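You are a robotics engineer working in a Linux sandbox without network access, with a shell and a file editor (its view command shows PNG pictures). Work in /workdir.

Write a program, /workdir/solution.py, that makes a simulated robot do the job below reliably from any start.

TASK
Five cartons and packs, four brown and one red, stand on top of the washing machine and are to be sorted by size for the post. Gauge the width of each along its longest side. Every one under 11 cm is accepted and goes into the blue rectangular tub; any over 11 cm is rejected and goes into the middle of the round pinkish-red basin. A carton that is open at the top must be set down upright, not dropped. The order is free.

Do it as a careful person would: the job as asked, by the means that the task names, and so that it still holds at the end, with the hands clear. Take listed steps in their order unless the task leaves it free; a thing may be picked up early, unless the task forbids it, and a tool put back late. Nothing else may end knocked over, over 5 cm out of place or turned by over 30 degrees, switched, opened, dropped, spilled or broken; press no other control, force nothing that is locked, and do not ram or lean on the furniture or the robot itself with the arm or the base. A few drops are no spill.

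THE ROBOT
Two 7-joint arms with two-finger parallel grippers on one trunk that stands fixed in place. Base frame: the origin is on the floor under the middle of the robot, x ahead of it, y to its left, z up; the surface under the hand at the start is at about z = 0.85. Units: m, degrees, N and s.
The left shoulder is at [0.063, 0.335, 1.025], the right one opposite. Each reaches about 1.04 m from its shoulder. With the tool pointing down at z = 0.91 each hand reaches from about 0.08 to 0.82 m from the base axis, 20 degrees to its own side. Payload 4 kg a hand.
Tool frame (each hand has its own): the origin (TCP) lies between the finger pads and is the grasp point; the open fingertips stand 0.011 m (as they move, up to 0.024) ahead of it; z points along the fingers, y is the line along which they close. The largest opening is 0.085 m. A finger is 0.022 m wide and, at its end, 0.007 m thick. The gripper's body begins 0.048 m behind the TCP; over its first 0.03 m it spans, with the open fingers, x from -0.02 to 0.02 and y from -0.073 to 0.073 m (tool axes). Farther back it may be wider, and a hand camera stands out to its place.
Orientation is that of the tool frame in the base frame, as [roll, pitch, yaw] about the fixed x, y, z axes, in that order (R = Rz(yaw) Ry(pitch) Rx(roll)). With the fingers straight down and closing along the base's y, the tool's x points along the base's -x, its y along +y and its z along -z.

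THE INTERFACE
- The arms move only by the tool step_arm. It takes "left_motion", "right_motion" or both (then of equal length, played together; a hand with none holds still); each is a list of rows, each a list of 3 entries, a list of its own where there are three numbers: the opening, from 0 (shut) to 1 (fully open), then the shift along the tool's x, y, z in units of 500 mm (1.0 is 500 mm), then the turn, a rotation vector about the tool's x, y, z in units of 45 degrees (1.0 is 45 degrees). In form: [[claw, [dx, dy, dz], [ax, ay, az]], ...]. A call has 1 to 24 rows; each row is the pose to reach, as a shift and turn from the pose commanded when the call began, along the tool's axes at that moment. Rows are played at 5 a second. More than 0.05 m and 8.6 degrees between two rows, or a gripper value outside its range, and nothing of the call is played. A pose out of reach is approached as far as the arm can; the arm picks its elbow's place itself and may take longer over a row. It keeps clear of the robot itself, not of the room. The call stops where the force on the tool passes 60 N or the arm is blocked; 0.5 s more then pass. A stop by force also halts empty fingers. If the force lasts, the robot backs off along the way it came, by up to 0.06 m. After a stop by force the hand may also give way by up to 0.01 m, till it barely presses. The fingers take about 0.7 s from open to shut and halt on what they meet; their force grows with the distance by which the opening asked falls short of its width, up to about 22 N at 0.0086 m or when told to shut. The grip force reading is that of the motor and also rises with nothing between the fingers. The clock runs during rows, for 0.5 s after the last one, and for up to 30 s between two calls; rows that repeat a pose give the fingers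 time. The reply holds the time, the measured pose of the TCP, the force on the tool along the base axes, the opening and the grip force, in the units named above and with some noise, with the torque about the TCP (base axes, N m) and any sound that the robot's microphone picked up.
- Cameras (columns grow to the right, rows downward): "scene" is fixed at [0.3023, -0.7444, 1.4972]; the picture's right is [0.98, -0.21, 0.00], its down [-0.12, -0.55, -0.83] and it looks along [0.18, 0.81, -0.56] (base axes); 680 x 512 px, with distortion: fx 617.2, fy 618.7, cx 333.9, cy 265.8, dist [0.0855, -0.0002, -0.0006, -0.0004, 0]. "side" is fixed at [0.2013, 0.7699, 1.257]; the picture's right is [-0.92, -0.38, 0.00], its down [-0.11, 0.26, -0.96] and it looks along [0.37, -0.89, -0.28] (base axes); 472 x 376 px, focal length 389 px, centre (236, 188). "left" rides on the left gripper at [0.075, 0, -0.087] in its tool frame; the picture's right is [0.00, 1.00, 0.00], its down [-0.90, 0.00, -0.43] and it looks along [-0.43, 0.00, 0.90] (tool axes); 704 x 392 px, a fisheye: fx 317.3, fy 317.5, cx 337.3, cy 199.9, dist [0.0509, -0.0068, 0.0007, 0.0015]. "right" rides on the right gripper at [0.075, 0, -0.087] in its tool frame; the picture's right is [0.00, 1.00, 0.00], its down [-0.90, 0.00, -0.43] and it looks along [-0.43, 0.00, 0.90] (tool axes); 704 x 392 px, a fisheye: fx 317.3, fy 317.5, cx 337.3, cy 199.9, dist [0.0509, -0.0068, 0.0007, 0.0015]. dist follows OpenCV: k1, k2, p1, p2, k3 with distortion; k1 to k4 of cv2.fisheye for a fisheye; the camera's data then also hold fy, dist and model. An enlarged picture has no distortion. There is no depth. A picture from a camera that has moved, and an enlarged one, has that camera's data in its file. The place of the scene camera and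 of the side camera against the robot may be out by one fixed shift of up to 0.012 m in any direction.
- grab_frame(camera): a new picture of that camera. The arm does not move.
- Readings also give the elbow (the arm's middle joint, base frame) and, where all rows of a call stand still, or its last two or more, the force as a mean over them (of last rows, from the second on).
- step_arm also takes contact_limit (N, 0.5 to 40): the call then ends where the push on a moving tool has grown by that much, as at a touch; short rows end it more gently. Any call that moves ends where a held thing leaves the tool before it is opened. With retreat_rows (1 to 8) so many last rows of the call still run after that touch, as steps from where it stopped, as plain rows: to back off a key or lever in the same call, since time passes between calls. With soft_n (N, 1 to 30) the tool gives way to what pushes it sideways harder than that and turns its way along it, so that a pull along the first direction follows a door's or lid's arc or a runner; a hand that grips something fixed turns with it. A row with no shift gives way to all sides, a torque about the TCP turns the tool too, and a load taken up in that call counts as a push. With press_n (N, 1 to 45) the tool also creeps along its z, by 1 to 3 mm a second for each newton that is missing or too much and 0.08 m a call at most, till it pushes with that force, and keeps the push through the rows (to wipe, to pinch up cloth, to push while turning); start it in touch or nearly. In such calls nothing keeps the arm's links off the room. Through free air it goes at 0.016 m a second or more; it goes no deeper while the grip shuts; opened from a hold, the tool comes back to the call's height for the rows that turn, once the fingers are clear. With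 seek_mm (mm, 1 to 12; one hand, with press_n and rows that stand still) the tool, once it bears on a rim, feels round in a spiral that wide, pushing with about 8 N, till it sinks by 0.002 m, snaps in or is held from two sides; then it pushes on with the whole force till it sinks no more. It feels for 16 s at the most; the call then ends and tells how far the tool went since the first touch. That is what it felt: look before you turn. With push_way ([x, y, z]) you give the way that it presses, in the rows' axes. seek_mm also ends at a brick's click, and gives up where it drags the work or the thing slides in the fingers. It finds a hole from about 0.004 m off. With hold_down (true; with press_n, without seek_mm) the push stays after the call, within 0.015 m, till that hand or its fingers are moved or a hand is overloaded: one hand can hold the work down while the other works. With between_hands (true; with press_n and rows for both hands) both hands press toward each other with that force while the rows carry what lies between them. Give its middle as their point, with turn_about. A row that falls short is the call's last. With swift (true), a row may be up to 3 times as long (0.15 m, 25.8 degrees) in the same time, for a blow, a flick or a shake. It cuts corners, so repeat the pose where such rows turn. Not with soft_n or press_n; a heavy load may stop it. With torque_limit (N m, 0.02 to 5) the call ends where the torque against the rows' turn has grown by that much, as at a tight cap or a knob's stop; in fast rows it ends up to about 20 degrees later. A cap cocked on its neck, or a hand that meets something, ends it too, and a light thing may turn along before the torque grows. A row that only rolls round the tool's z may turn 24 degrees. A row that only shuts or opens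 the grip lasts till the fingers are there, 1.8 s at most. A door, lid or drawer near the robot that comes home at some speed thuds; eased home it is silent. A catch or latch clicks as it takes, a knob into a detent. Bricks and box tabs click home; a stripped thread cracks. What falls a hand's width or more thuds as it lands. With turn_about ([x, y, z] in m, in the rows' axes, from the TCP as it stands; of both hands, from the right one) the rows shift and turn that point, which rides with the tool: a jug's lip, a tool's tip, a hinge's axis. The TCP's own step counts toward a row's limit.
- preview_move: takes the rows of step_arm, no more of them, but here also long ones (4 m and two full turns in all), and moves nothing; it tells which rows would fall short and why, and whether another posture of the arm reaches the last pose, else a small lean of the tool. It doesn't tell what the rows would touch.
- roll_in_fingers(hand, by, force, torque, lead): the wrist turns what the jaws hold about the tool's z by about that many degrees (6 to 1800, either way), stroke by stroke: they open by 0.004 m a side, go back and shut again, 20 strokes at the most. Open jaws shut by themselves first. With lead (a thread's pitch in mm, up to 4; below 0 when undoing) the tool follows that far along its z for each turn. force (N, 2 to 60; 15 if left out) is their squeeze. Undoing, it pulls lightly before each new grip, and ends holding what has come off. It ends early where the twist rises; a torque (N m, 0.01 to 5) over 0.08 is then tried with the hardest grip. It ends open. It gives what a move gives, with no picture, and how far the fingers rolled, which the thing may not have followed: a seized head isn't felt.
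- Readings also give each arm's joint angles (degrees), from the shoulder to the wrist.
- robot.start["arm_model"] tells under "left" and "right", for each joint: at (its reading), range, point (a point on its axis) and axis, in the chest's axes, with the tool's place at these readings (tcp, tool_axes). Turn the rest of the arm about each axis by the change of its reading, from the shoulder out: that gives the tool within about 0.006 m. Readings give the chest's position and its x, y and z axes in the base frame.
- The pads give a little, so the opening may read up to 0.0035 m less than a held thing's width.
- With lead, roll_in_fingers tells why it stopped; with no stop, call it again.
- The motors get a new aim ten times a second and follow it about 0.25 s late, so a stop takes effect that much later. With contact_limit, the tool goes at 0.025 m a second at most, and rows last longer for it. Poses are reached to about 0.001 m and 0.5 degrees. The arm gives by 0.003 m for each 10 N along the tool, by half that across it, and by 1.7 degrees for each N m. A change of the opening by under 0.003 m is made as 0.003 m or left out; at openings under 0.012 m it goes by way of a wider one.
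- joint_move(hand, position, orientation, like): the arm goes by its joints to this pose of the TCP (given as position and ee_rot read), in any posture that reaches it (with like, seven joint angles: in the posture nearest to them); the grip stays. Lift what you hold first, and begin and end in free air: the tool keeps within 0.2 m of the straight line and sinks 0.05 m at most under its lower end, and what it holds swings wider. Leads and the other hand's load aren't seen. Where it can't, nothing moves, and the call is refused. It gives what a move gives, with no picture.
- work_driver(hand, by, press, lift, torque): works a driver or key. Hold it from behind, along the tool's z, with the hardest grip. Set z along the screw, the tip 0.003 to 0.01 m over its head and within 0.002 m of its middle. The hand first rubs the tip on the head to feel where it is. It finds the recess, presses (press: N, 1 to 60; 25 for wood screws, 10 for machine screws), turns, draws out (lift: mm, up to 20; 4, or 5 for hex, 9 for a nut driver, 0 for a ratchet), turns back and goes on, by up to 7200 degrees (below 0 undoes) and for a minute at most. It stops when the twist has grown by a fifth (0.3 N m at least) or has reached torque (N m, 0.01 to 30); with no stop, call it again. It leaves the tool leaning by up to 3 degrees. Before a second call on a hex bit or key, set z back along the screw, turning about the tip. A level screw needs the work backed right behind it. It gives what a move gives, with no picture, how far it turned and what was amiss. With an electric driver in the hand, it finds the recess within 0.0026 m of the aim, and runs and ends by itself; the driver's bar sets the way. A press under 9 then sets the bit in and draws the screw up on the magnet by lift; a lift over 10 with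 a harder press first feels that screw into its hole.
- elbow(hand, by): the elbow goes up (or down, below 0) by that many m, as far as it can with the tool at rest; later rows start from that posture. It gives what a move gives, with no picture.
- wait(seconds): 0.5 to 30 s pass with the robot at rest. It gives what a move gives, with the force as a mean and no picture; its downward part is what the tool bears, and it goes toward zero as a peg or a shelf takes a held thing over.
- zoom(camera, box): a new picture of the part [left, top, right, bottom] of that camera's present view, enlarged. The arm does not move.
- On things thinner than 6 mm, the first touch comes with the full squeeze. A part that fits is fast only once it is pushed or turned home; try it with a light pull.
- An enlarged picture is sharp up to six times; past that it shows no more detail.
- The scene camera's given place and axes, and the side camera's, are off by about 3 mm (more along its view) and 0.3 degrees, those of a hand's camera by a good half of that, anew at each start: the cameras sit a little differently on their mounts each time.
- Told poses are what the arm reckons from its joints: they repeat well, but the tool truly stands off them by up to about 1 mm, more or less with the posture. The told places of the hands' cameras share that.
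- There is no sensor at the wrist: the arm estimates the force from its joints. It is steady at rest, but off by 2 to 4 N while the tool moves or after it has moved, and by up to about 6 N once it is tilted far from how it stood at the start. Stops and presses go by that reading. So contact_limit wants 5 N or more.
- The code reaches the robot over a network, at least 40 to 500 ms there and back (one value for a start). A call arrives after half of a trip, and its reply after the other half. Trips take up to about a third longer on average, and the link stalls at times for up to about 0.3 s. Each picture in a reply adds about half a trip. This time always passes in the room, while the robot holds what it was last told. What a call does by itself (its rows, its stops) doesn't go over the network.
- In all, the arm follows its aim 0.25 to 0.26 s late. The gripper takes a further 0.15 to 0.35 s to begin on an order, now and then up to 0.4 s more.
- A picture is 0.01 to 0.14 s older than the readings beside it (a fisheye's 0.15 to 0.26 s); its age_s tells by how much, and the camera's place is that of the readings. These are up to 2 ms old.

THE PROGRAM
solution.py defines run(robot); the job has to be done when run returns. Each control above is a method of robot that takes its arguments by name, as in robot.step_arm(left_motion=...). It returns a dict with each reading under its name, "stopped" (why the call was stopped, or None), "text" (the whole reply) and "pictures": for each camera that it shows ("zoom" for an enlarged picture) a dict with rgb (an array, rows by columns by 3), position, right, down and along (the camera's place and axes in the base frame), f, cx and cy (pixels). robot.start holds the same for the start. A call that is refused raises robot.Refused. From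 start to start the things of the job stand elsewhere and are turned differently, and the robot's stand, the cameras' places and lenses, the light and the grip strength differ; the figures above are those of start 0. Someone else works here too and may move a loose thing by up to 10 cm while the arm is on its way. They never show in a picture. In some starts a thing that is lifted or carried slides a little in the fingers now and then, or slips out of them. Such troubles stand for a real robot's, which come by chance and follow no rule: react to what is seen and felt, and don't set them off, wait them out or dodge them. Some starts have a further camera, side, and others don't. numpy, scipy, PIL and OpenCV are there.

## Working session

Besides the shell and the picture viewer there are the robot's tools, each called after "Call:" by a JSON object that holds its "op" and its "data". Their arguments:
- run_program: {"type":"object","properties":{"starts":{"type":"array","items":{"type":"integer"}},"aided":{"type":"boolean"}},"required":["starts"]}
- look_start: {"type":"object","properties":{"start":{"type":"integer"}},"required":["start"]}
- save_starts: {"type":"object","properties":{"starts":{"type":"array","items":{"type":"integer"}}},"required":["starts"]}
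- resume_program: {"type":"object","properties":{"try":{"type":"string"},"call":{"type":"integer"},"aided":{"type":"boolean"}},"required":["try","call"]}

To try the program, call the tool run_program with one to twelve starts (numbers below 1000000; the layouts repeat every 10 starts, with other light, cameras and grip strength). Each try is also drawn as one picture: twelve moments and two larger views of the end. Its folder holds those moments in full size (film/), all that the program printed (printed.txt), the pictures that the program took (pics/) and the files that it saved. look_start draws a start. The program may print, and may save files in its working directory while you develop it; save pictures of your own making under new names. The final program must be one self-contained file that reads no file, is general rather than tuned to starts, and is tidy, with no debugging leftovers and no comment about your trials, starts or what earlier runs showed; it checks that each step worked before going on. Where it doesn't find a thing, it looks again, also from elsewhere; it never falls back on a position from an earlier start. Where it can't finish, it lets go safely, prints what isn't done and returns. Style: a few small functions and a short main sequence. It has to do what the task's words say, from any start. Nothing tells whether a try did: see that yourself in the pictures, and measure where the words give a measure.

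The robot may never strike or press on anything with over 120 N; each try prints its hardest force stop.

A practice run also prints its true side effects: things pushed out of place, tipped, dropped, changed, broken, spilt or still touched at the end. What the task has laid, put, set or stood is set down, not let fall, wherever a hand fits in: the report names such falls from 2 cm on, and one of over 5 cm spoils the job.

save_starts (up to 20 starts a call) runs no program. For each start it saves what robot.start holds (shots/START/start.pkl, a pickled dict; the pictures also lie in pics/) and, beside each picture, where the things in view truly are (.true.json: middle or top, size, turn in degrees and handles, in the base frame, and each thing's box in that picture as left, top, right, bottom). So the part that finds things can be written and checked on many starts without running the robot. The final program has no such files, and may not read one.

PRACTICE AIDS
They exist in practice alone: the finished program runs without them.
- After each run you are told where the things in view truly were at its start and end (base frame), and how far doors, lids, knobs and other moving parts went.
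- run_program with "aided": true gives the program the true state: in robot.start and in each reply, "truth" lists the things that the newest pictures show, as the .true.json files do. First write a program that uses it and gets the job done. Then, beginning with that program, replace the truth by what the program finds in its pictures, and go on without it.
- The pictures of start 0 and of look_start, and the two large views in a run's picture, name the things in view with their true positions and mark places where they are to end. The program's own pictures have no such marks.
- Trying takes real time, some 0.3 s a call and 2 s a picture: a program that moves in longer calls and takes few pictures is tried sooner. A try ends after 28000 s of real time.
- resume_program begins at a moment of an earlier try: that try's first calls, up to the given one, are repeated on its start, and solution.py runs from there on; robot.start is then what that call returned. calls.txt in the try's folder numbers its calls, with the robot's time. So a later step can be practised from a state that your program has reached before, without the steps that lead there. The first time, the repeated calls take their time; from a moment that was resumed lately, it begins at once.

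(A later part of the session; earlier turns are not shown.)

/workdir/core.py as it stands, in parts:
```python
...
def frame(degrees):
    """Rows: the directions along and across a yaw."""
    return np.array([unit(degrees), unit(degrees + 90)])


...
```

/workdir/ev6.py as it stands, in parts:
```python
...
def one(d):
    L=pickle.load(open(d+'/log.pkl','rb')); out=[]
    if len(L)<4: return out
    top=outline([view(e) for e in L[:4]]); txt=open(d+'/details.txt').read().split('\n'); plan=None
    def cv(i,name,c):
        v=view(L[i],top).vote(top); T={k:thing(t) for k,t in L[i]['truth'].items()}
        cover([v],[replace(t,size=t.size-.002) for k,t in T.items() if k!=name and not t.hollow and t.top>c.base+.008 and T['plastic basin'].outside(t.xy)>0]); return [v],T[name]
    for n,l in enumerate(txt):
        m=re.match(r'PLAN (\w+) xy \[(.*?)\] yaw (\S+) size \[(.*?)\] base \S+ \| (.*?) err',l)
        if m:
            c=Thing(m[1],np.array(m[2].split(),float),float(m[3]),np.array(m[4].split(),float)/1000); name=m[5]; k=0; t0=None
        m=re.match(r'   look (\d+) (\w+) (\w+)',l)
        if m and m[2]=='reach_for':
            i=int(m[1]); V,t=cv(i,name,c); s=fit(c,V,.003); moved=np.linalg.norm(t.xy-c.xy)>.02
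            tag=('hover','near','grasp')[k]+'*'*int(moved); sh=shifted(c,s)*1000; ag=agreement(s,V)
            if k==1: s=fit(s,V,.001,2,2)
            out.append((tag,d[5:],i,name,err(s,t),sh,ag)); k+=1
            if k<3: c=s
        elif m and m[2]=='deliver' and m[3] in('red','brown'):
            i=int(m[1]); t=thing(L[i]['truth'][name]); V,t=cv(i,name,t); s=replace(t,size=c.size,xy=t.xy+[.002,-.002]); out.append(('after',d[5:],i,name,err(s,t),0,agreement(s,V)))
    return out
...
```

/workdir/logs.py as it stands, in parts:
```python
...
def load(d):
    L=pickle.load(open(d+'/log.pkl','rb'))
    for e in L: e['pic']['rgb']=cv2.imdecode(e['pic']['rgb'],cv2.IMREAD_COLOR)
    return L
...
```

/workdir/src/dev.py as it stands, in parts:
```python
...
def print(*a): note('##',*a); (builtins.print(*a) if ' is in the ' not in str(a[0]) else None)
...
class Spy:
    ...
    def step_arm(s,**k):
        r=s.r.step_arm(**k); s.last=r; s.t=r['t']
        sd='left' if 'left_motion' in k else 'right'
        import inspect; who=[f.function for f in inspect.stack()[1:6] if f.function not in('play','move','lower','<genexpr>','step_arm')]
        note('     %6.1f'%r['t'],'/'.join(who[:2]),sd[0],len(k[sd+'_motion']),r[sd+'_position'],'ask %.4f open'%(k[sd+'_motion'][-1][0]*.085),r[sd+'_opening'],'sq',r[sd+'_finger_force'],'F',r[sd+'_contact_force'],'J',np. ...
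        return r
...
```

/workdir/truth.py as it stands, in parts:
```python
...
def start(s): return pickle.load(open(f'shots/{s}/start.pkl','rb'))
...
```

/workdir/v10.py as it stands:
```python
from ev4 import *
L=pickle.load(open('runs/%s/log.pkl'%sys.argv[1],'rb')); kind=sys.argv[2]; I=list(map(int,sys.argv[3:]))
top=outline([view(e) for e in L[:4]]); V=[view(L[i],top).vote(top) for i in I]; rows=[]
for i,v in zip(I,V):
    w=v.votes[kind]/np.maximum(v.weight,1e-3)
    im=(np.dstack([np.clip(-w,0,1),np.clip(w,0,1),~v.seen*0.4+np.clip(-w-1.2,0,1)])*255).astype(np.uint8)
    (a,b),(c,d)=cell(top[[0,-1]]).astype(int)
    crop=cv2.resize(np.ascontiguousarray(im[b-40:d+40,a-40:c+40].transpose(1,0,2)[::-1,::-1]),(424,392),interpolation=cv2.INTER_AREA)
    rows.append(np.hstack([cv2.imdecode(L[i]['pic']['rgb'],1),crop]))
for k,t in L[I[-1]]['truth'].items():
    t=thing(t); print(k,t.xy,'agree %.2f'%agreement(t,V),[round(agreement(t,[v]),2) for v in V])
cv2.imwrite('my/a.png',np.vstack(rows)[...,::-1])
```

```bash
cd /workdir && awk '/^PLAN/{n++} n>=19' runs/017_start51/details.txt | grep -vE "survey/run|^     [a-z]" | sed -E 's/ J \[.*\]//' | cut -c1-170 | head -70; python - <<'E'
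import pickle,glob
for d in sorted(glob.glob('shots/*/start.pkl'),key=lambda s:int(s.split('/')[1])):
    s=pickle.load(open(d,'rb')); print(d.split('/')[1],s['left_position'],[round(x) for x in s['left_joint angles']],s['right_position'],[round(x) for x in s['right_joint angles']])
print(s['arm_model']['left'])
E
```

```text
PLAN red xy [ 0.522 -0.045] yaw -11 size [134.  62.  82.] base 0.850 | tea box err [ 1. -6.] -0.4 left 0 0 0.022 room 0.033 cpu 0.1
     1136.8 retire/transfer r 7 [0.2995, -0.4805, 1.1493] ask 0.0850 open 0.0846 sq 0.2 F [0.7, 1.1, -1.7] 
     1142.0 reach_for/transfer l 22 [0.4983, 0.1427, 1.0719] ask 0.0838 open 0.0846 sq 0.1 F [1.3, 0.3, 1.4] 
     1146.9 reach_for/transfer l 21 [0.522, -0.0444, 1.0018] ask 0.0838 open 0.0846 sq 0.1 F [0.3, 0.5, 2.3] 
   look 147 reach_for red xy [ 0.521 -0.042] yaw -11 size [134.  62.  82.] base 0.850 | tea box err [-0. -3.] -0.4 shift 2.9/15 agree 0.78
     1150.4 reach_for/transfer l 10 [0.521, -0.0431, 0.9669] ask 0.0838 open 0.0846 sq 0.0 F [1.7, 1.4, 1.9] 
   look 148 reach_for red xy [ 0.52  -0.043] yaw -11 size [134.  62.  82.] base 0.850 | tea box err [-1. -4.] -0.0 shift 1.3/10 agree 0.80
     1153.0 reach_for/transfer l 6 [0.5205, -0.0426, 0.9568] ask 0.0850 open 0.0846 sq 0.1 F [1.5, 1.7, -0.7] 
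     1156.8 reach_for/transfer l 15 [0.5206, -0.0431, 0.9299] ask 0.0850 open 0.0846 sq 0.1 F [2.6, 0.7, 1.9] 
     1160.5 reach_for/transfer l 15 [0.5203, -0.0431, 0.9028] ask 0.0850 open 0.0846 sq 0.1 F [0.6, 0.5, 3.0] 
   look 149 reach_for red xy [ 0.52  -0.043] yaw -11 size [135.  64.  82.] base 0.850 | tea box err [-1. -4.] -0.1 shift 0.8/16 agree 0.83
     1163.8 jaws/take l 4 [0.5205, -0.043, 0.9033] ask 0.0633 open 0.0647 sq 5.7 F [0.6, 0.7, 2.3] 
     1165.6 jaws/clench l 4 [0.5204, -0.0429, 0.9035] ask 0.0601 open 0.064 sq 14.5 F [1.2, 0.6, 3.0] 
     1167.3 carry/carry l 4 [0.5204, -0.0435, 0.9422] ask 0.0601 open 0.064 sq 14.4 F [1.1, 1.5, 1.0] 
     1168.7 carry/carry l 3 [0.5195, -0.0397, 0.943] ask 0.0601 open 0.064 sq 14.8 F [1.6, 0.3, 1.9] 
     1171.1 touch_down/deliver l 8 [0.5209, -0.0396, 0.9142] ask 0.0601 open 0.064 sq 14.9 F [1.6, 0.4, 2.8] 
     1174.0 touch_down/deliver l 11 [0.519, -0.0401, 0.9036] ask 0.0601 open 0.064 sq 14.5 F [0.3, -0.2, 3.8] stopped in row 11 (left hand): the force on the tool changed
     1175.9 jaws/let_go l 4 [0.519, -0.04, 0.9035] ask 0.0720 open 0.0718 sq 0.0 F [0.4, -0.2, 3.4] 
     1178.2 let_go/deliver l 7 [0.5197, -0.0398, 0.9906] ask 0.0720 open 0.0718 sq 0.0 F [1.0, 0.8, 2.9] 
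   truth deliver tea box [0.521, -0.039, 0.889] 169.0 -> [0.519, -0.039, 0.889] 169.0 tilt 0 [0.85, 0.928]
     1184.1 retire/withdraw l 22 [0.4579, 0.0417, 1.0767] ask 0.0850 open 0.085 sq 0.1 F [1.3, -0.2, 1.6] 
     1189.1 retire/withdraw l 21 [0.3999, 0.1202, 1.1604] ask 0.0850 open 0.085 sq 0.0 F [3.5, 0.5, 0.6] 
survey 154 top [ 0.398 -0.333] missing [0, 0]
PLAN red xy [ 0.521 -0.044] yaw 168 size [134.  62.  82.] base 0.850 | tea box err [ 2. -5.] -0.6 left 180 0 0.022 room 0.034 cpu 0.1
     1202.7 retire/transfer r 7 [0.2997, -0.4793, 1.1504] ask 0.0850 open 0.0846 sq 0.0 F [-0.7, 0.7, -1.6] 
     1207.9 reach_for/transfer l 22 [0.4971, 0.1434, 1.0737] ask 0.0838 open 0.085 sq 0.0 F [1.1, 2.4, 2.2] 
     1212.9 reach_for/transfer l 21 [0.5211, -0.0438, 1.0015] ask 0.0838 open 0.085 sq 0.1 F [-0.2, 1.0, 0.9] 
   look 155 reach_for red xy [ 0.518 -0.042] yaw 169 size [134.  62.  82.] base 0.850 | tea box err [-1. -3.] -0.3 shift 3.1/15 agree 0.78
     1216.3 reach_for/transfer l 10 [0.5174, -0.0426, 0.9666] ask 0.0838 open 0.085 sq 0.1 F [1.9, 0.1, 1.7] 
   look 156 reach_for red xy [ 0.518 -0.042] yaw 169 size [134.  62.  82.] base 0.850 | tea box err [-1. -3.] 0.0 shift 0.6/10 agree 0.80
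     1219.0 reach_for/transfer l 6 [0.5188, -0.0423, 0.9568] ask 0.0850 open 0.085 sq 0.0 F [1.5, 0.0, 2.3] 
     1222.8 reach_for/transfer l 15 [0.5188, -0.0427, 0.9296] ask 0.0850 open 0.085 sq 0.0 F [2.0, 0.7, 3.5] 
     1226.5 reach_for/transfer l 15 [0.5189, -0.0429, 0.9026] ask 0.0850 open 0.085 sq 0.1 F [1.6, 0.1, 3.3] 
   look 157 reach_for red xy [ 0.518 -0.043] yaw 169 size [135.  65.  82.] base 0.850 | tea box err [-1. -4.] 0.3 shift 1.1/16 agree 0.83
     1230.0 jaws/take l 4 [0.5184, -0.0426, 0.9025] ask 0.0636 open 0.0632 sq 0.0 F [2.5, 0.5, 3.3] stopped in row 4 (left hand): the held thing left the tool; the comman
     1231.6 jaws/clench l 4 [0.5185, -0.0429, 0.9029] ask 0.0604 open 0.0612 sq 2.5 F [2.2, 0.2, 3.3] 
     1233.5 jaws/clench l 4 [0.5185, -0.0428, 0.9031] ask 0.0572 open 0.0605 sq 13.3 F [2.9, 1.3, 3.9] 
     1235.1 carry/carry l 4 [0.5184, -0.0424, 0.9419] ask 0.0572 open 0.0605 sq 13.0 F [0.5, 1.8, -1.2] 
     1236.5 carry/carry l 3 [0.5201, -0.0401, 0.9427] ask 0.0572 open 0.0605 sq 13.6 F [0.1, 1.2, 0.1] 
     1238.8 touch_down/deliver l 8 [0.5201, -0.0397, 0.9142] ask 0.0572 open 0.0605 sq 13.3 F [0.9, -0.6, 3.0] 
     1241.8 touch_down/deliver l 11 [0.52, -0.0402, 0.9031] ask 0.0572 open 0.0605 sq 13.8 F [0.7, 0.7, 4.4] stopped in row 11 (left hand): the force on the tool changed 
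     1243.7 jaws/let_go l 4 [0.52, -0.0402, 0.9032] ask 0.0685 open 0.069 sq 0.0 F [1.4, 0.4, 3.6] 
     1246.0 let_go/deliver l 7 [0.52, -0.0409, 0.9904] ask 0.0685 open 0.069 sq 0.1 F [1.7, 1.9, 1.4] 
     1251.9 retire/withdraw l 22 [0.459, 0.0414, 1.077] ask 0.0850 open 0.085 sq 0.1 F [1.2, 0.7, 3.0] 
     1256.8 retire/withdraw l 21 [0.3996, 0.1201, 1.1602] ask 0.0850 open 0.085 sq 0.1 F [1.1, 0.7, 0.8] 
## not done: 1 red of 1 not sorted
## not done: 3 brown of 4 not sorted
0 [0.3459, 0.1487, 1.1769] [32, 4, 0, 79, 0, 98, 148] [0.3441, -0.1497, 1.1711] [32, 3, 0, 80, 0, 97, 148]
1 [0.4184, 0.1907, 1.1506] [-4, 12, -32, 76, 6, 94, 152] [0.4473, -0.1096, 1.1121] [13, 20, -26, 72, 9, 90, 143]
2 [0.3791, 0.2606, 1.1695] [-53, 13, -83, 80, 13, 98, 153] [0.4418, -0.1272, 1.1376] [11, 18, -25, 70, 8, 94, 145]
3 [0.4229, 0.1789, 1.112] [2, 13, -27, 81, 6, 87, 152] [0.399, -0.2293, 1.1701] [-32, 12, -62, 76, 11, 97, 152]
4 [0.4222, 0.1815, 1.1448] [-5, 14, -36, 76, 8, 94, 150] [0.4196, -0.1872, 1.1118] [-21, 18, -60, 82, 16, 89, 142]
5 [0.4264, 0.1719, 1.1457] [9, 13, -20, 74, 4, 94, 153] [0.4199, -0.1878, 1.1413] [-5, 13, -34, 77, 7, 92, 151]
6 [0.342, 0.1561, 1.2018] [30, 3, -2, 74, 0, 102, 148] [0.3588, -0.1127, 1.1495] [36, 8, 0, 79, 0, 93, 144]
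7 [0.3195, 0.1982, 1.2018] [28, -2, 2, 80, 0, 102, 153] [0.3626, -0.1011, 1.1554] [36, 9, -1, 76, 0, 94, 143]
8 [0.3967, 0.2326, 1.18] [0, 6, -18, 76, 2, 98, 162] [0.3646, -0.093, 1.1619] [38, 10, 0, 74, 0, 96, 142]
9 [0.4269, 0.1711, 1.1355] [-9, 17, -46, 76, 12, 93, 145] [0.4288, -0.1672, 1.1128] [-6, 16, -42, 79, 11, 88, 146]
10 [0.409, 0.2104, 1.1128] [-36, 25, -82, 84, 24, 92, 135] [0.4372, -0.1423, 1.1128] [0, 18, -38, 76, 11, 89, 143]
11 [0.4191, 0.1893, 1.1129] [-22, 18, -60, 82, 15, 89, 143] [0.3627, -0.0991, 1.1684] [36, 9, -1, 74, 0, 97, 143]
12 [0.3792, 0.2608, 1.1723] [-16, 3, -30, 81, 2, 97, 166] [0.4296, -0.1629, 1.1113] [0, 15, -33, 79, 8, 88, 147]
13 [0.3393, 0.1621, 1.1744] [16, 2, -16, 81, 1, 97, 148] [0.3359, -0.1692, 1.2034] [28, 2, -2, 76, 0, 102, 150]
14 [0.3222, 0.1932, 1.2278] [32, -1, 4, 74, 0, 107, 153] [0.4376, -0.141, 1.1116] [1, 18, -37, 76, 11, 89, 143]
15 [0.422, 0.1831, 1.113] [-16, 16, -51, 81, 13, 88, 145] [0.3418, -0.1586, 1.1917] [31, 3, -1, 77, 0, 100, 149]
16 [0.3421, 0.1563, 1.1989] [25, 3, -6, 75, 0, 102, 148] [0.3627, -0.1, 1.1579] [36, 9, -1, 76, 0, 95, 143]
17 [0.3815, 0.2573, 1.1593] [-52, 22, -94, 82, 22, 99, 141] [0.3629, -0.0991, 1.1806] [36, 10, -1, 71, 0, 99, 143]
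18 [0.3403, 0.1606, 1.1847] [28, 2, -4, 79, 0, 99, 149] [0.4413, -0.1291, 1.1332] [9, 18, -28, 71, 9, 93, 145]
19 [0.3279, 0.184, 1.2073] [30, 0, 2, 77, 0, 103, 152] [0.352, -0.1336, 1.1759] [34, 6, 0, 77, 0, 98, 146]
42 [0.3872, 0.2488, 1.1798] [130, -30, 72, 80, 30, 108, 129] [0.3608, -0.1053, 1.1911] [36, 9, -1, 70, 0, 101, 143]
53 [0.336, 0.1691, 1.1894] [32, 1, 2, 79, 0, 100, 150] [0.4029, -0.2221, 1.1689] [134, -19, 93, 79, 20, 100, 142]
{'at': [32.04, 1.31, 2.09, 78.88, -0.03, 99.87, 150.08], 'range': [[-175.0, 175.0], [-126.0, 126.0], [-175.0, 175.0], [2.0, 145.0], [-175.0, 175.0], [-117.0, 117.0], [-175.0, 175.0]], 'point': [[0.06, 0.33, -0.1284], [0.0629, 0.3346, 0.0], [0.0703, 0.3374, 0.2103], [0.0712, 0.3293, 0.4206], [0.246, 0.2212, 0.4561], [0.3363, 0.169, 0.4742], [0.3361, 0.1689, 0.3067]], 'axis': [[0.0, 0.0, -1.0], [0.5306, 0.8476, 0.0], [0.0195, -0.0122, 0.9997], [0.4992, 0.8665, 0.0008], [0.8537, -0.4921, 0.1704], [0.4993, 0.8664, 0.0004], [-0.0007, 0.0009, -1.0]], 'slides': [False, False, False, False, False, False, False], 'tcp': [0.336, 0.1691, 0.1647], 'tool_axes': [[-1.0, 0.0005, 0.0007], [0.0005, 1.0, 0.0009], [-0.0007, 0.0009, -1.0]]}
```

```bash
cd /workdir && tail -18 runs/017_start51/calls.txt | cut -c1-150; cat > solution.py <<'E'
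def run(robot):
    print(robot.start['t'], robot.start.get('left_opening'), robot.start.get('left_position'))
E
```

```text
515 1216.3 s step_arm
516 1216.6 s grab_frame
517 1219.0 s step_arm
518 1222.8 s step_arm
519 1226.5 s step_arm
520 1226.8 s grab_frame
521 1230.0 s step_arm
522 1231.6 s step_arm
523 1233.5 s step_arm
524 1235.1 s step_arm
525 1236.5 s step_arm
526 1238.8 s step_arm
527 1241.8 s step_arm
528 1243.7 s step_arm
529 1246.0 s step_arm
530 1246.3 s grab_frame
531 1251.9 s step_arm
532 1256.8 s step_arm
```

Call:
{"op": "resume_program", "data": {"try": "017_start51", "call": 520, "aided": true}}

```text
start 51: the program ran to its end; ended at 1227 s after 0 calls; force stops 0; side effects: none; picture: runs/019_start51/film.png
truly, at the start (base frame, m): tea box middle [0.53, -0.045, 0.889], turned 167.0 degrees; plastic basin middle [0.849, 0.177, 0.899], turned -6.0 degrees; bean seed box middle [0.454, 0.218, 0.86], turned 42.0 degrees; plastic tub middle [0.551, -0.218, 0.877], turned -5.0 degrees; pea seed box middle [0.613, 0.196, 0.86], turned -170.0 degrees; carrot seed box middle [0.652, 0.069, 0.86], turned -134.0 degrees; poppy seed parcel middle [0.512, 0.096, 0.884], turned 9.0 degrees; washing machine program dial middle [0.401, -0.023, 0.776], turned to -0.0 degrees (shut 0.0, open 315.0); washing machine soap drawer middle [0.492, 0.158, 0.77], slid to 0.0 (shut 0.0, open 0.2)
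truly, at the end (base frame, m): tea box middle [0.519, -0.039, 0.889], turned 169.0 degrees; plastic basin middle [0.849, 0.177, 0.899], turned -6.0 degrees; bean seed box middle [0.454, 0.218, 0.86], turned 42.0 degrees; plastic tub middle [0.551, -0.218, 0.877], turned -5.0 degrees; pea seed box middle [0.613, 0.196, 0.86], turned -170.0 degrees; carrot seed box middle [0.652, 0.069, 0.86], turned -134.0 degrees; poppy seed parcel middle [0.613, -0.223, 0.888], turned 85.0 degrees; washing machine program dial middle [0.401, -0.023, 0.776], turned to -0.0 degrees (shut 0.0, open 315.0); washing machine soap drawer middle [0.492, 0.158, 0.77], slid to 0.0 (shut 0.0, open 0.2); paper cup middle [0.74, -0.235, 0.898], turned -10.0 degrees; metal trivet middle [0.775, -0.215, 0.854], turned 4.0 degrees; small water bottle middle [0.77, -0.388, 0.964], turned -20.0 degrees
truly, parts that move: washing machine program dial turns from 0 (shut) to 315 (open) degrees: -0 at the start, -0 to -0 on the way, -0 at the end; washing machine soap drawer slides from 0 (shut) to 200 (open) mm: 0 at the start, 0 to 0 on the way, 0 at the end
1226.8 0.085 [0.5188, -0.0428, 0.9027]
```

```bash
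cd /workdir && cat > solution.py <<'E'
def jaws(robot,w,n=4):
    r=robot.step_arm(left_motion=[[w/.085,[0,0,0],[0,0,0]]]*n); print('%.4f'%w,r['t'],r['left_opening'],r['left_finger_force'],r['left_contact_force'],r['stopped']); return r
def run(robot):
    import time; time.sleep(1.3)
    print(jaws(robot,.0636)['text'])
E
```

```text
(no output)
```

Call:
{"op": "resume_program", "data": {"try": "017_start51", "call": 520}}

```text
start 51: the program ran to its end; ended at 1231 s after 1 calls; force stops 0; side effects: tea box broken; picture: runs/020_start51/film.png
truly, at the start (base frame, m): tea box middle [0.53, -0.045, 0.889], turned 167.0 degrees; plastic basin middle [0.849, 0.177, 0.899], turned -6.0 degrees; bean seed box middle [0.454, 0.218, 0.86], turned 42.0 degrees; plastic tub middle [0.551, -0.218, 0.877], turned -5.0 degrees; pea seed box middle [0.613, 0.196, 0.86], turned -170.0 degrees; carrot seed box middle [0.652, 0.069, 0.86], turned -134.0 degrees; poppy seed parcel middle [0.512, 0.096, 0.884], turned 9.0 degrees; washing machine program dial middle [0.401, -0.023, 0.776], turned to -0.0 degrees (shut 0.0, open 315.0); washing machine soap drawer middle [0.492, 0.158, 0.77], slid to 0.0 (shut 0.0, open 0.2)
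truly, at the end (base frame, m): tea box middle [0.518, -0.042, 0.889], turned 169.0 degrees; plastic basin middle [0.849, 0.177, 0.899], turned -6.0 degrees; bean seed box middle [0.454, 0.218, 0.86], turned 42.0 degrees; plastic tub middle [0.551, -0.218, 0.877], turned -5.0 degrees; pea seed box middle [0.613, 0.196, 0.86], turned -170.0 degrees; carrot seed box middle [0.652, 0.069, 0.86], turned -134.0 degrees; poppy seed parcel middle [0.613, -0.223, 0.888], turned 85.0 degrees; washing machine program dial middle [0.401, -0.023, 0.776], turned to -0.0 degrees (shut 0.0, open 315.0); washing machine soap drawer middle [0.492, 0.158, 0.77], slid to 0.0 (shut 0.0, open 0.2); paper cup middle [0.74, -0.235, 0.898], turned -10.0 degrees; metal trivet middle [0.775, -0.215, 0.854], turned 4.0 degrees; small water bottle middle [0.77, -0.388, 0.964], turned -20.0 degrees
truly, parts that move: washing machine program dial turns from 0 (shut) to 315 (open) degrees: -0 at the start, -0 to -0 on the way, -0 at the end; washing machine soap drawer slides from 0 (shut) to 200 (open) mm: 0 at the start, 0 to 0 on the way, 0 at the end
0.0636 1231.0 0.0729 1.7 [2.1, 0.6, 2.0] stopped in row 4 (left hand): the held thing left the tool; the commanded pose is now the measured one
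t: 1231.0
left_position: [0.5184, -0.042, 0.9024]
left_ee_rot: [-180.0, -0.1, 168.7]
left_contact_force: [2.1, 0.6, 2.0]
left_mean force: [2.02, 0.49, 3.42]
left_moment: [-0.05, 0.27, 0.07]
left_opening: 0.0729
left_finger_force: 1.7
left_joint angles: [33.9, 45.5, -10.4, 65.6, 7.8, 69.7, 147.3]
left_elbow: [0.3111, 0.1681, 1.3211]
right_position: [0.3001, -0.4789, 1.1502]
right_ee_rot: [-179.8, 0.3, -115.0]
right_contact_force: [-1.1, 0.5, -0.6]
right_mean force: [-1.22, 0.39, -0.59]
right_moment: [0.09, -0.22, 0.07]
right_opening: 0.0846
right_finger_force: 0.0
right_joint angles: [-122.7, -15.4, -66.6, 90.2, -14.5, 95.9, -59.7]
right_elbow: [0.116, -0.2259, 1.4291]
left joints allow a turn about the tool's z of: [50.0, -360.0]
chest position: [0.0, 0.0001, 1.0248]
chest axes: [[1.0, 0.0, 0.0], [0.0, 1.0, 0.0], [0.0, 0.0, 1.0]]
heard: crack
stopped in row 4 (left hand): the held thing left the tool; the commanded pose is now the measured one
```

```bash
cd /workdir && cat > solution.py <<'E'
def jaws(robot,w,n=4):
    r=robot.step_arm(left_motion=[[w/.085,[0,0,0],[0,0,0]]]*n); print('%.4f'%w,r['t'],r['left_opening'],r['left_finger_force'],r['left_contact_force'],r['stopped'],[l for l in r['text'].split('\n') if 'heard' in l]); return r
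def run(robot):
    import time; time.sleep(1.3)
    for i in range(1,12):
        r=jaws(robot,.085-.0032*i)
        if 'crack' in r['text']: break
    jaws(robot,0); jaws(robot,0)
E
ls runs/020_start51 runs/020_start51/film
```

```text
runs/020_start51:
calls.txt
film
film.png
pics
printed.txt
solution.py

runs/020_start51/film:
00_1227s.png
01_1227s.png
02_1227s.png
03_1227s.png
04_1227s.png
05_1227s.png
06_1231s.png
07_1231s.png
08_1231s.png
09_1231s.png
10_1231s.png
11_1231s.png
```

Call:
{"op": "resume_program", "data": {"try": "017_start51", "call": 520}}

```text
start 51: the program ran to its end; ended at 1248 s after 12 calls; force stops 0; side effects: tea box broken; tea box is still touched; picture: runs/021_start51/film.png
truly, at the start (base frame, m): tea box middle [0.53, -0.045, 0.889], turned 167.0 degrees; plastic basin middle [0.849, 0.177, 0.899], turned -6.0 degrees; bean seed box middle [0.454, 0.218, 0.86], turned 42.0 degrees; plastic tub middle [0.551, -0.218, 0.877], turned -5.0 degrees; pea seed box middle [0.613, 0.196, 0.86], turned -170.0 degrees; carrot seed box middle [0.652, 0.069, 0.86], turned -134.0 degrees; poppy seed parcel middle [0.512, 0.096, 0.884], turned 9.0 degrees; washing machine program dial middle [0.401, -0.023, 0.776], turned to -0.0 degrees (shut 0.0, open 315.0); washing machine soap drawer middle [0.492, 0.158, 0.77], slid to 0.0 (shut 0.0, open 0.2)
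truly, at the end (base frame, m): tea box middle [0.518, -0.042, 0.889], turned 169.0 degrees; plastic basin middle [0.849, 0.177, 0.899], turned -6.0 degrees; bean seed box middle [0.454, 0.218, 0.86], turned 42.0 degrees; plastic tub middle [0.551, -0.218, 0.877], turned -5.0 degrees; pea seed box middle [0.613, 0.196, 0.86], turned -170.0 degrees; carrot seed box middle [0.652, 0.069, 0.86], turned -134.0 degrees; poppy seed parcel middle [0.613, -0.223, 0.888], turned 85.0 degrees; washing machine program dial middle [0.401, -0.023, 0.776], turned to -0.0 degrees (shut 0.0, open 315.0); washing machine soap drawer middle [0.492, 0.158, 0.77], slid to 0.0 (shut 0.0, open 0.2); paper cup middle [0.74, -0.235, 0.898], turned -10.0 degrees; metal trivet middle [0.775, -0.215, 0.854], turned 4.0 degrees; small water bottle middle [0.77, -0.388, 0.964], turned -20.0 degrees
truly, parts that move: washing machine program dial turns from 0 (shut) to 315 (open) degrees: -0 at the start, -0 to -0 on the way, -0 at the end; washing machine soap drawer slides from 0 (shut) to 200 (open) mm: 0 at the start, 0 to 0 on the way, 0 at the end
0.0818 1229.8 0.0823 0.0 [1.7, 0.1, 3.3] None []
0.0786 1231.4 0.0792 0.1 [1.8, 0.1, 3.3] None []
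0.0754 1232.9 0.0753 0.1 [1.6, 0.2, 3.3] None []
0.0722 1234.5 0.0725 0.2 [1.7, 0.1, 3.4] None []
0.0690 1236.0 0.069 0.0 [2.2, 0.0, 2.9] None []
0.0658 1237.6 0.0663 0.3 [2.1, 0.0, 2.9] None []
0.0626 1239.1 0.0647 7.0 [2.1, -0.3, 3.7] None []
0.0594 1240.9 0.0632 16.6 [2.0, -0.3, 5.1] None []
0.0562 1242.6 0.0608 19.3 [1.5, -0.5, 5.6] None []
0.0530 1244.7 0.0577 17.6 [2.6, -0.5, 5.6] None ['heard: crack']
0.0000 1246.6 0.0503 30.2 [2.9, 0.7, 7.8] None []
0.0000 1248.2 0.0503 29.1 [2.4, 0.9, 7.4] None []
```

View /workdir/runs/020_start51/film.png

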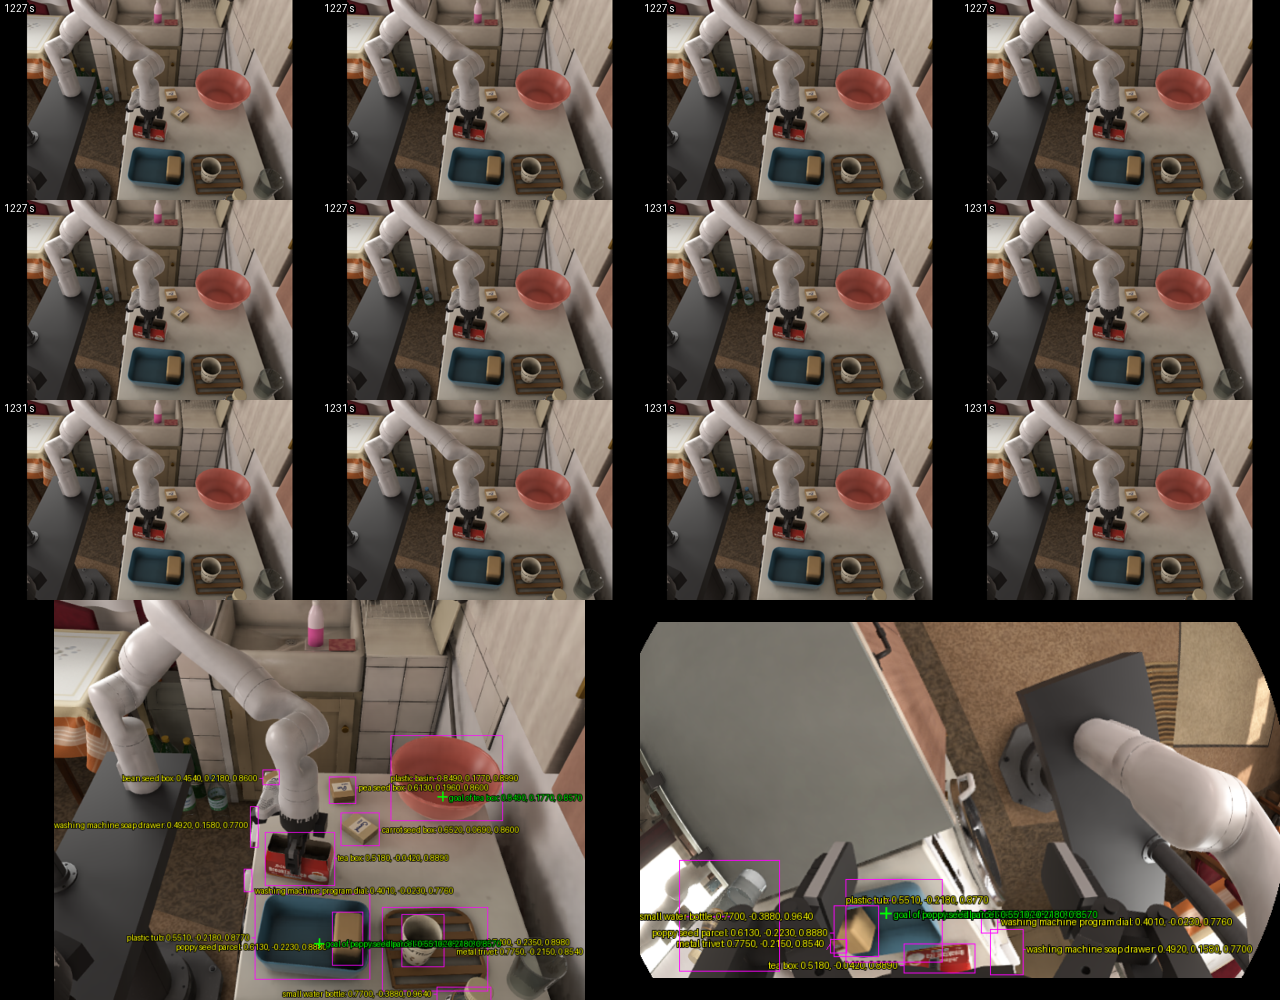

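```bash
cd /workdir && cat > solution.py <<'E'
def jaws(robot,w,n=4,dy=0):
    r=robot.step_arm(left_motion=[[w/.085,[0,dy/.5,0],[0,0,0]]]*n); print('%.4f'%w,r['t'],r['left_opening'],r['left_finger_force'],r['left_position'],(r['stopped'] or '')[:60],[l for l in r['text'].split('\n') if 'heard' in l]); return r
def run(robot):
    import time; time.sleep(1.3)
    jaws(robot,.072); jaws(robot,.072)
    for i in range(14):
        robot.step_arm(left_motion=[[1,[0,0,0],[0,0,0]]]*3+[[1,[0,(-1)**i*.0035/.5,0],[0,0,0]]]*2)
        r=jaws(robot,.0636)
        if 'crack' in r['text']: break
    jaws(robot,.085)
E
```

```text
(no output)
```

Call:
{"op": "resume_program", "data": {"try": "017_start51", "call": 520}}

```text
start 51: the program ran to its end; ended at 1239 s after 5 calls; force stops 0; side effects: tea box broken; picture: runs/022_start51/film.png
truly, at the start (base frame, m): tea box middle [0.53, -0.045, 0.889], turned 167.0 degrees; plastic basin middle [0.849, 0.177, 0.899], turned -6.0 degrees; bean seed box middle [0.454, 0.218, 0.86], turned 42.0 degrees; plastic tub middle [0.551, -0.218, 0.877], turned -5.0 degrees; pea seed box middle [0.613, 0.196, 0.86], turned -170.0 degrees; carrot seed box middle [0.652, 0.069, 0.86], turned -134.0 degrees; poppy seed parcel middle [0.512, 0.096, 0.884], turned 9.0 degrees; washing machine program dial middle [0.401, -0.023, 0.776], turned to -0.0 degrees (shut 0.0, open 315.0); washing machine soap drawer middle [0.492, 0.158, 0.77], slid to 0.0 (shut 0.0, open 0.2)
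truly, at the end (base frame, m): tea box middle [0.52, -0.039, 0.889], turned 169.0 degrees; plastic basin middle [0.849, 0.177, 0.899], turned -6.0 degrees; bean seed box middle [0.454, 0.218, 0.86], turned 42.0 degrees; plastic tub middle [0.551, -0.218, 0.877], turned -5.0 degrees; pea seed box middle [0.613, 0.196, 0.86], turned -170.0 degrees; carrot seed box middle [0.652, 0.069, 0.86], turned -134.0 degrees; poppy seed parcel middle [0.613, -0.223, 0.888], turned 85.0 degrees; washing machine program dial middle [0.401, -0.023, 0.776], turned to -0.0 degrees (shut 0.0, open 315.0); washing machine soap drawer middle [0.492, 0.158, 0.77], slid to 0.0 (shut 0.0, open 0.2); paper cup middle [0.74, -0.235, 0.898], turned -10.0 degrees; metal trivet middle [0.775, -0.215, 0.854], turned 4.0 degrees; small water bottle middle [0.77, -0.388, 0.964], turned -20.0 degrees
truly, parts that move: washing machine program dial turns from 0 (shut) to 315 (open) degrees: -0 at the start, -0 to -0 on the way, -0 at the end; washing machine soap drawer slides from 0 (shut) to 200 (open) mm: 0 at the start, 0 to 0 on the way, 0 at the end
0.0720 1230.4 0.0725 0.0 [0.519, -0.043, 0.9027]  []
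0.0720 1232.0 0.0725 0.1 [0.519, -0.043, 0.9027]  []
0.0636 1236.7 0.0636 0.2 [0.5197, -0.0397, 0.9029] stopped in row 4 (left hand): the held thing left the tool;  ['heard: crack']
0.0850 1238.8 0.085 0.0 [0.5196, -0.0397, 0.9028]  []
```

```bash
cd /workdir && cat > solution.py <<'E'
def jaws(robot,w,n=4,dy=0):
    return robot.step_arm(left_motion=[[w/.085,[0,dy/.5,0],[0,0,0]]]*n)
def run(robot):
    for i in range(14):
        w=.085-(i%7)*.00046
        robot.step_arm(left_motion=[[w/.085,[0,0,0],[0,0,0]]]*3+[[w/.085,[0,(-1)**i*.0035/.5,0],[0,0,0]]]*2)
        for k in range(10):
            w-=.0032; r=jaws(robot,w)
            if r['left_finger_force']>7 or 'crack' in r['text']: break
        print('%.4f'%w,r['left_opening'],r['left_finger_force'],'crack' in r['text'])
        if 'crack' in r['text']: break
    jaws(robot,.085)
E
```

```text
(no output)
```

Call:
{"op": "resume_program", "data": {"try": "017_start51", "call": 520}}

```text
start 51: the program ran to its end; ended at 1431 s after 123 calls; force stops 0; side effects: none; picture: runs/023_start51/film.png
truly, at the start (base frame, m): tea box middle [0.53, -0.045, 0.889], turned 167.0 degrees; plastic basin middle [0.849, 0.177, 0.899], turned -6.0 degrees; bean seed box middle [0.454, 0.218, 0.86], turned 42.0 degrees; plastic tub middle [0.551, -0.218, 0.877], turned -5.0 degrees; pea seed box middle [0.613, 0.196, 0.86], turned -170.0 degrees; carrot seed box middle [0.652, 0.069, 0.86], turned -134.0 degrees; poppy seed parcel middle [0.512, 0.096, 0.884], turned 9.0 degrees; washing machine program dial middle [0.401, -0.023, 0.776], turned to -0.0 degrees (shut 0.0, open 315.0); washing machine soap drawer middle [0.492, 0.158, 0.77], slid to 0.0 (shut 0.0, open 0.2)
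truly, at the end (base frame, m): tea box middle [0.519, -0.042, 0.889], turned 169.0 degrees; plastic basin middle [0.849, 0.177, 0.899], turned -6.0 degrees; bean seed box middle [0.454, 0.218, 0.86], turned 42.0 degrees; plastic tub middle [0.551, -0.218, 0.877], turned -5.0 degrees; pea seed box middle [0.613, 0.196, 0.86], turned -170.0 degrees; carrot seed box middle [0.652, 0.069, 0.86], turned -134.0 degrees; poppy seed parcel middle [0.613, -0.223, 0.888], turned 85.0 degrees; washing machine program dial middle [0.401, -0.023, 0.776], turned to -0.0 degrees (shut 0.0, open 315.0); washing machine soap drawer middle [0.492, 0.158, 0.77], slid to 0.0 (shut 0.0, open 0.2); paper cup middle [0.74, -0.235, 0.898], turned -10.0 degrees; metal trivet middle [0.775, -0.215, 0.854], turned 4.0 degrees; small water bottle middle [0.77, -0.388, 0.964], turned -20.0 degrees
truly, parts that move: washing machine program dial turns from 0 (shut) to 315 (open) degrees: -0 at the start, -0 to -0 on the way, -0 at the end; washing machine soap drawer slides from 0 (shut) to 200 (open) mm: 0 at the start, 0 to 0 on the way, 0 at the end
0.0594 0.0632 16.4 False
0.0589 0.0628 16.3 False
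0.0585 0.0628 17.1 False
0.0580 0.0624 17.0 False
0.0576 0.062 17.4 False
0.0603 0.0628 8.6 False
0.0598 0.0628 9.0 False
0.0594 0.0624 10.7 False
0.0589 0.0624 13.5 False
0.0585 0.0624 13.9 False
0.0580 0.0624 14.7 False
0.0576 0.062 18.0 False
0.0603 0.0628 9.3 False
0.0598 0.0628 9.9 False
```

```bash
cd /workdir && cat > sag.py <<'E'
from ev4 import *
import re
for d in sorted(glob.glob('runs/01[2-9]*/log.pkl')+glob.glob('runs/0[2-9]*/log.pkl')):
    L=pickle.load(open(d,'rb')); kind=None; sq=0; looks=[]
    for l in open(d.replace('log.pkl','details.txt')):
        if l.startswith('PLAN'): kind=l.split()[1]; looks=[]; tilt=l.split()[-6]
        if 'carry/' in l: sq=float(re.search(r' sq ([\d.]+)',l)[1])
        m=re.match(r'   look (\d+) (\w+) (\w+)',l)
        if m and kind=='red':
            looks.append(int(m[1]))
            if m[3]=='basin':
                a,b=L[looks[-2]],L[looks[-1]]; rel=lambda e:np.r_[frame(e['pose'][3])@(np.array(e['truth']['tea box']['centre'][:2])-e['pose'][:2]),e['truth']['tea box']['centre'][2]-e['pose'][2]]
                print(d[5:16],'sq',sq,'tilt',tilt,'slide',(rel(b)-rel(a))*1000,'box tilt',b['truth']['tea box']['tilt'])
E
python sag.py | sort -k3 -n
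```

```text
012_start27 sq 6.6 tilt -> slide [-0.4 -1.9 -2.6] box tilt 1
017_start52 sq 6.9 tilt -30 slide [ 0.1 -3.4 -1.2] box tilt 0
017_start54 sq 7.5 tilt -30 slide [-1.3  1.5 -2.9] box tilt 0
016_start49 sq 8.2 tilt -35 slide [-1.3 -3.8 -3.7] box tilt 0
016_start47 sq 8.3 tilt -30 slide [-0.9 -2.4 -2.2] box tilt 0
016_start39 sq 8.4 tilt -30 slide [-1.5 -7.  -3.9] box tilt 1
012_start26 sq 8.8 tilt -> slide [-0.1  2.3 -0.9] box tilt 0
016_start43 sq 8.9 tilt -30 slide [-1.7 -3.6 -4.2] box tilt 0
016_start45 sq 10.2 tilt -30 slide [-0.1  0.6 -0.9] box tilt 0
016_start48 sq 12.0 tilt -30 slide [-1.2 -4.  -6. ] box tilt 0
016_start46 sq 12.1 tilt -30 slide [-1.4  3.6 -3.7] box tilt 0
016_start40 sq 12.2 tilt -30 slide [-2.2  4.  -8.3] box tilt 0
017_start50 sq 12.4 tilt -30 slide [-0.3  4.1 -1.8] box tilt 0
012_start39 sq 12.5 tilt -> slide [-0.8 -4.6 -5.2] box tilt 1
016_start44 sq 13.2 tilt -30 slide [ 0.2  3.7 -1.6] box tilt 1
012_start22 sq 13.3 tilt -> slide [-0.6 -1.3 -3.4] box tilt 0
016_start42 sq 13.8 tilt -30 slide [-0.9 -2.6 -3.7] box tilt 0
016_start41 sq 15.0 tilt -30 slide [-1.1  4.6 -1.8] box tilt 0
012_start25 sq 15.3 tilt [ slide [-1.7 -3.3 -5.2] box tilt 0
012_start38 sq 17.3 tilt -> slide [ 0.3 -3.8 -3.5] box tilt 0
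```

```bash
cd /workdir && grep -v "^     *[0-9]*\.[0-9] " runs/017_start52/details.txt | tail -32 | cut -c1-190; n=$(python -c "
import pickle;print(len(pickle.load(open('runs/017_start52/log.pkl','rb'))))"); python v10.py 017_start52 lit $((n-8)) $((n-7)) $((n-3)) $((n-1))
```

```text
     basin xy [0.809 0.119] yaw 122 size [240. 240.  99.] base 0.850 | plastic basin err [1. 0.] 31.6 
     brown xy [0.627 0.277] yaw 114 size [67. 48. 22.] base 0.850 | pea seed box err [-1. -2.] -0.1 
     brown xy [0.639 0.137] yaw 77 size [66. 47. 22.] base 0.850 | carrot seed box err [-0. -2.] 0.2 
     brown xy [ 0.541 -0.22 ] yaw -459 size [74. 53. 69.] base 0.854 | poppy seed parcel err [-2.  0.] -0.6 packed
     brown xy [ 0.486 -0.213] yaw 81 size [70. 53. 22.] base 0.854 | bean seed box err [-0.  0.] -0.4 packed
PLAN brown xy [0.627 0.277] yaw 114 size [67. 48. 22.] base 0.850 | pea seed box err [-1. -2.] -0.1 left 90 0 0.022 room 0.035 cpu 0.2
   look 31 reach_for brown xy [0.627 0.277] yaw 113 size [67. 48. 22.] base 0.850 | pea seed box err [-1. -2.] -1.1 shift 0.9/15 agree 0.64
   look 32 reach_for brown xy [0.628 0.278] yaw 114 size [67. 48. 22.] base 0.850 | pea seed box err [-0. -1.] -0.3 shift 1.4/10 agree 0.63
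   look 33 reach_for brown xy [0.628 0.279] yaw 114 size [68. 49. 22.] base 0.850 | pea seed box err [ 0. -0.] -0.4 shift 0.7/16 agree 0.55
## INJECT brown [0.0702 0.0515 0.0224] 0.8
## injected fall
   truth survey pea seed box [0.628, 0.279, 0.86] 24.0 -> [0.476, -0.104, 0.86] 2.0 tilt 0 [0.85, 0.87]
survey 37 top [ 0.358 -0.281] missing [0, 0]
     tub xy [ 0.482 -0.211] yaw -9 size [200. 140.  55.] base 0.850 | plastic tub err [-0. -2.] -0.1 
     basin xy [0.81 0.12] yaw 122 size [240. 240.  99.] base 0.850 | plastic basin err [2. 1.] 32.1 
     brown xy [0.639 0.137] yaw 77 size [66. 47. 22.] base 0.850 | carrot seed box err [-0. -2.] -0.1 
     brown xy [ 0.474 -0.102] yaw 90 size [58. 47. 26.] base 0.850 | pea seed box err [-2.  2.] -1.8 
     brown xy [ 0.541 -0.22 ] yaw -459 size [74. 53. 69.] base 0.854 | poppy seed parcel err [-2.  0.] -0.6 packed
     brown xy [ 0.486 -0.213] yaw 81 size [70. 53. 22.] base 0.854 | bean seed box err [-0.  0.] -0.4 packed
PLAN brown xy [0.639 0.137] yaw 77 size [66. 47. 22.] base 0.850 | carrot seed box err [-0. -2.] -0.1 left 90 -20 0.022 room 0.025 cpu 0.1
   look 38 reach_for brown xy [0.638 0.138] yaw 76 size [66. 47. 22.] base 0.850 | carrot seed box err [-1. -1.] -1.0 shift 1.5/15 agree 0.62
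   look 39 reach_for brown xy [0.638 0.139] yaw 76 size [66. 47. 22.] base 0.850 | carrot seed box err [-1. -0.] -0.6 shift 0.6/10 agree 0.62
   look 40 reach_for brown xy [0.639 0.139] yaw 77 size [68. 50. 22.] base 0.850 | carrot seed box err [-0.  0.] -0.2 shift 0.3/16 agree 0.59
## INJECT brown [0.0702 0.0523 0.0224] 1.0
## injected fall
   truth survey carrot seed box [0.639, 0.139, 0.86] -13.0 -> [0.432, -0.204, 0.864] -12.0 tilt 0 [0.854, 0.874]
survey 48 top [ 0.358 -0.281] missing [0, 2]
     tub xy [ 0.482 -0.21 ] yaw -9 size [200. 140.  55.] base 0.850 | plastic tub err [-0. -1.] 0.3 
     basin xy [0.812 0.121] yaw 122 size [240. 240.  99.] base 0.850 | plastic basin err [4. 2.] 32.4 
     brown xy [ 0.541 -0.22 ] yaw -459 size [74. 53. 69.] base 0.854 | poppy seed parcel err [-2.  0.] -0.6 packed
     brown xy [ 0.486 -0.213] yaw 81 size [70. 53. 22.] base 0.854 | bean seed box err [-0.  0.] -0.4 packed
## not done: 2 brown of 4 not sorted
tea box [0.8 0.1] agree 0.41 [0.39, 0.57, 0.0, 0.4]
plastic basin [0.8 0.1] agree 0.71 [0.75, 0.92, -0.75, 0.65]
bean seed box [ 0.5 -0.2] agree 0.52 [0.37, 0.57, 0.57, 0.51]
plastic tub [ 0.5 -0.2] agree 0.87 [0.78, 0.54, 0.98, 0.97]
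pea seed box [ 0.5 -0.1] agree 0.18 [0.42, 0.3, 0.12, 0.08]
carrot seed box [ 0.4 -0.2] agree 0.55 [0.36, 0.59, 0.6, 0.56]
poppy seed parcel [ 0.5 -0.2] agree 0.75 [0.15, 0.77, 0.92, 0.83]
```

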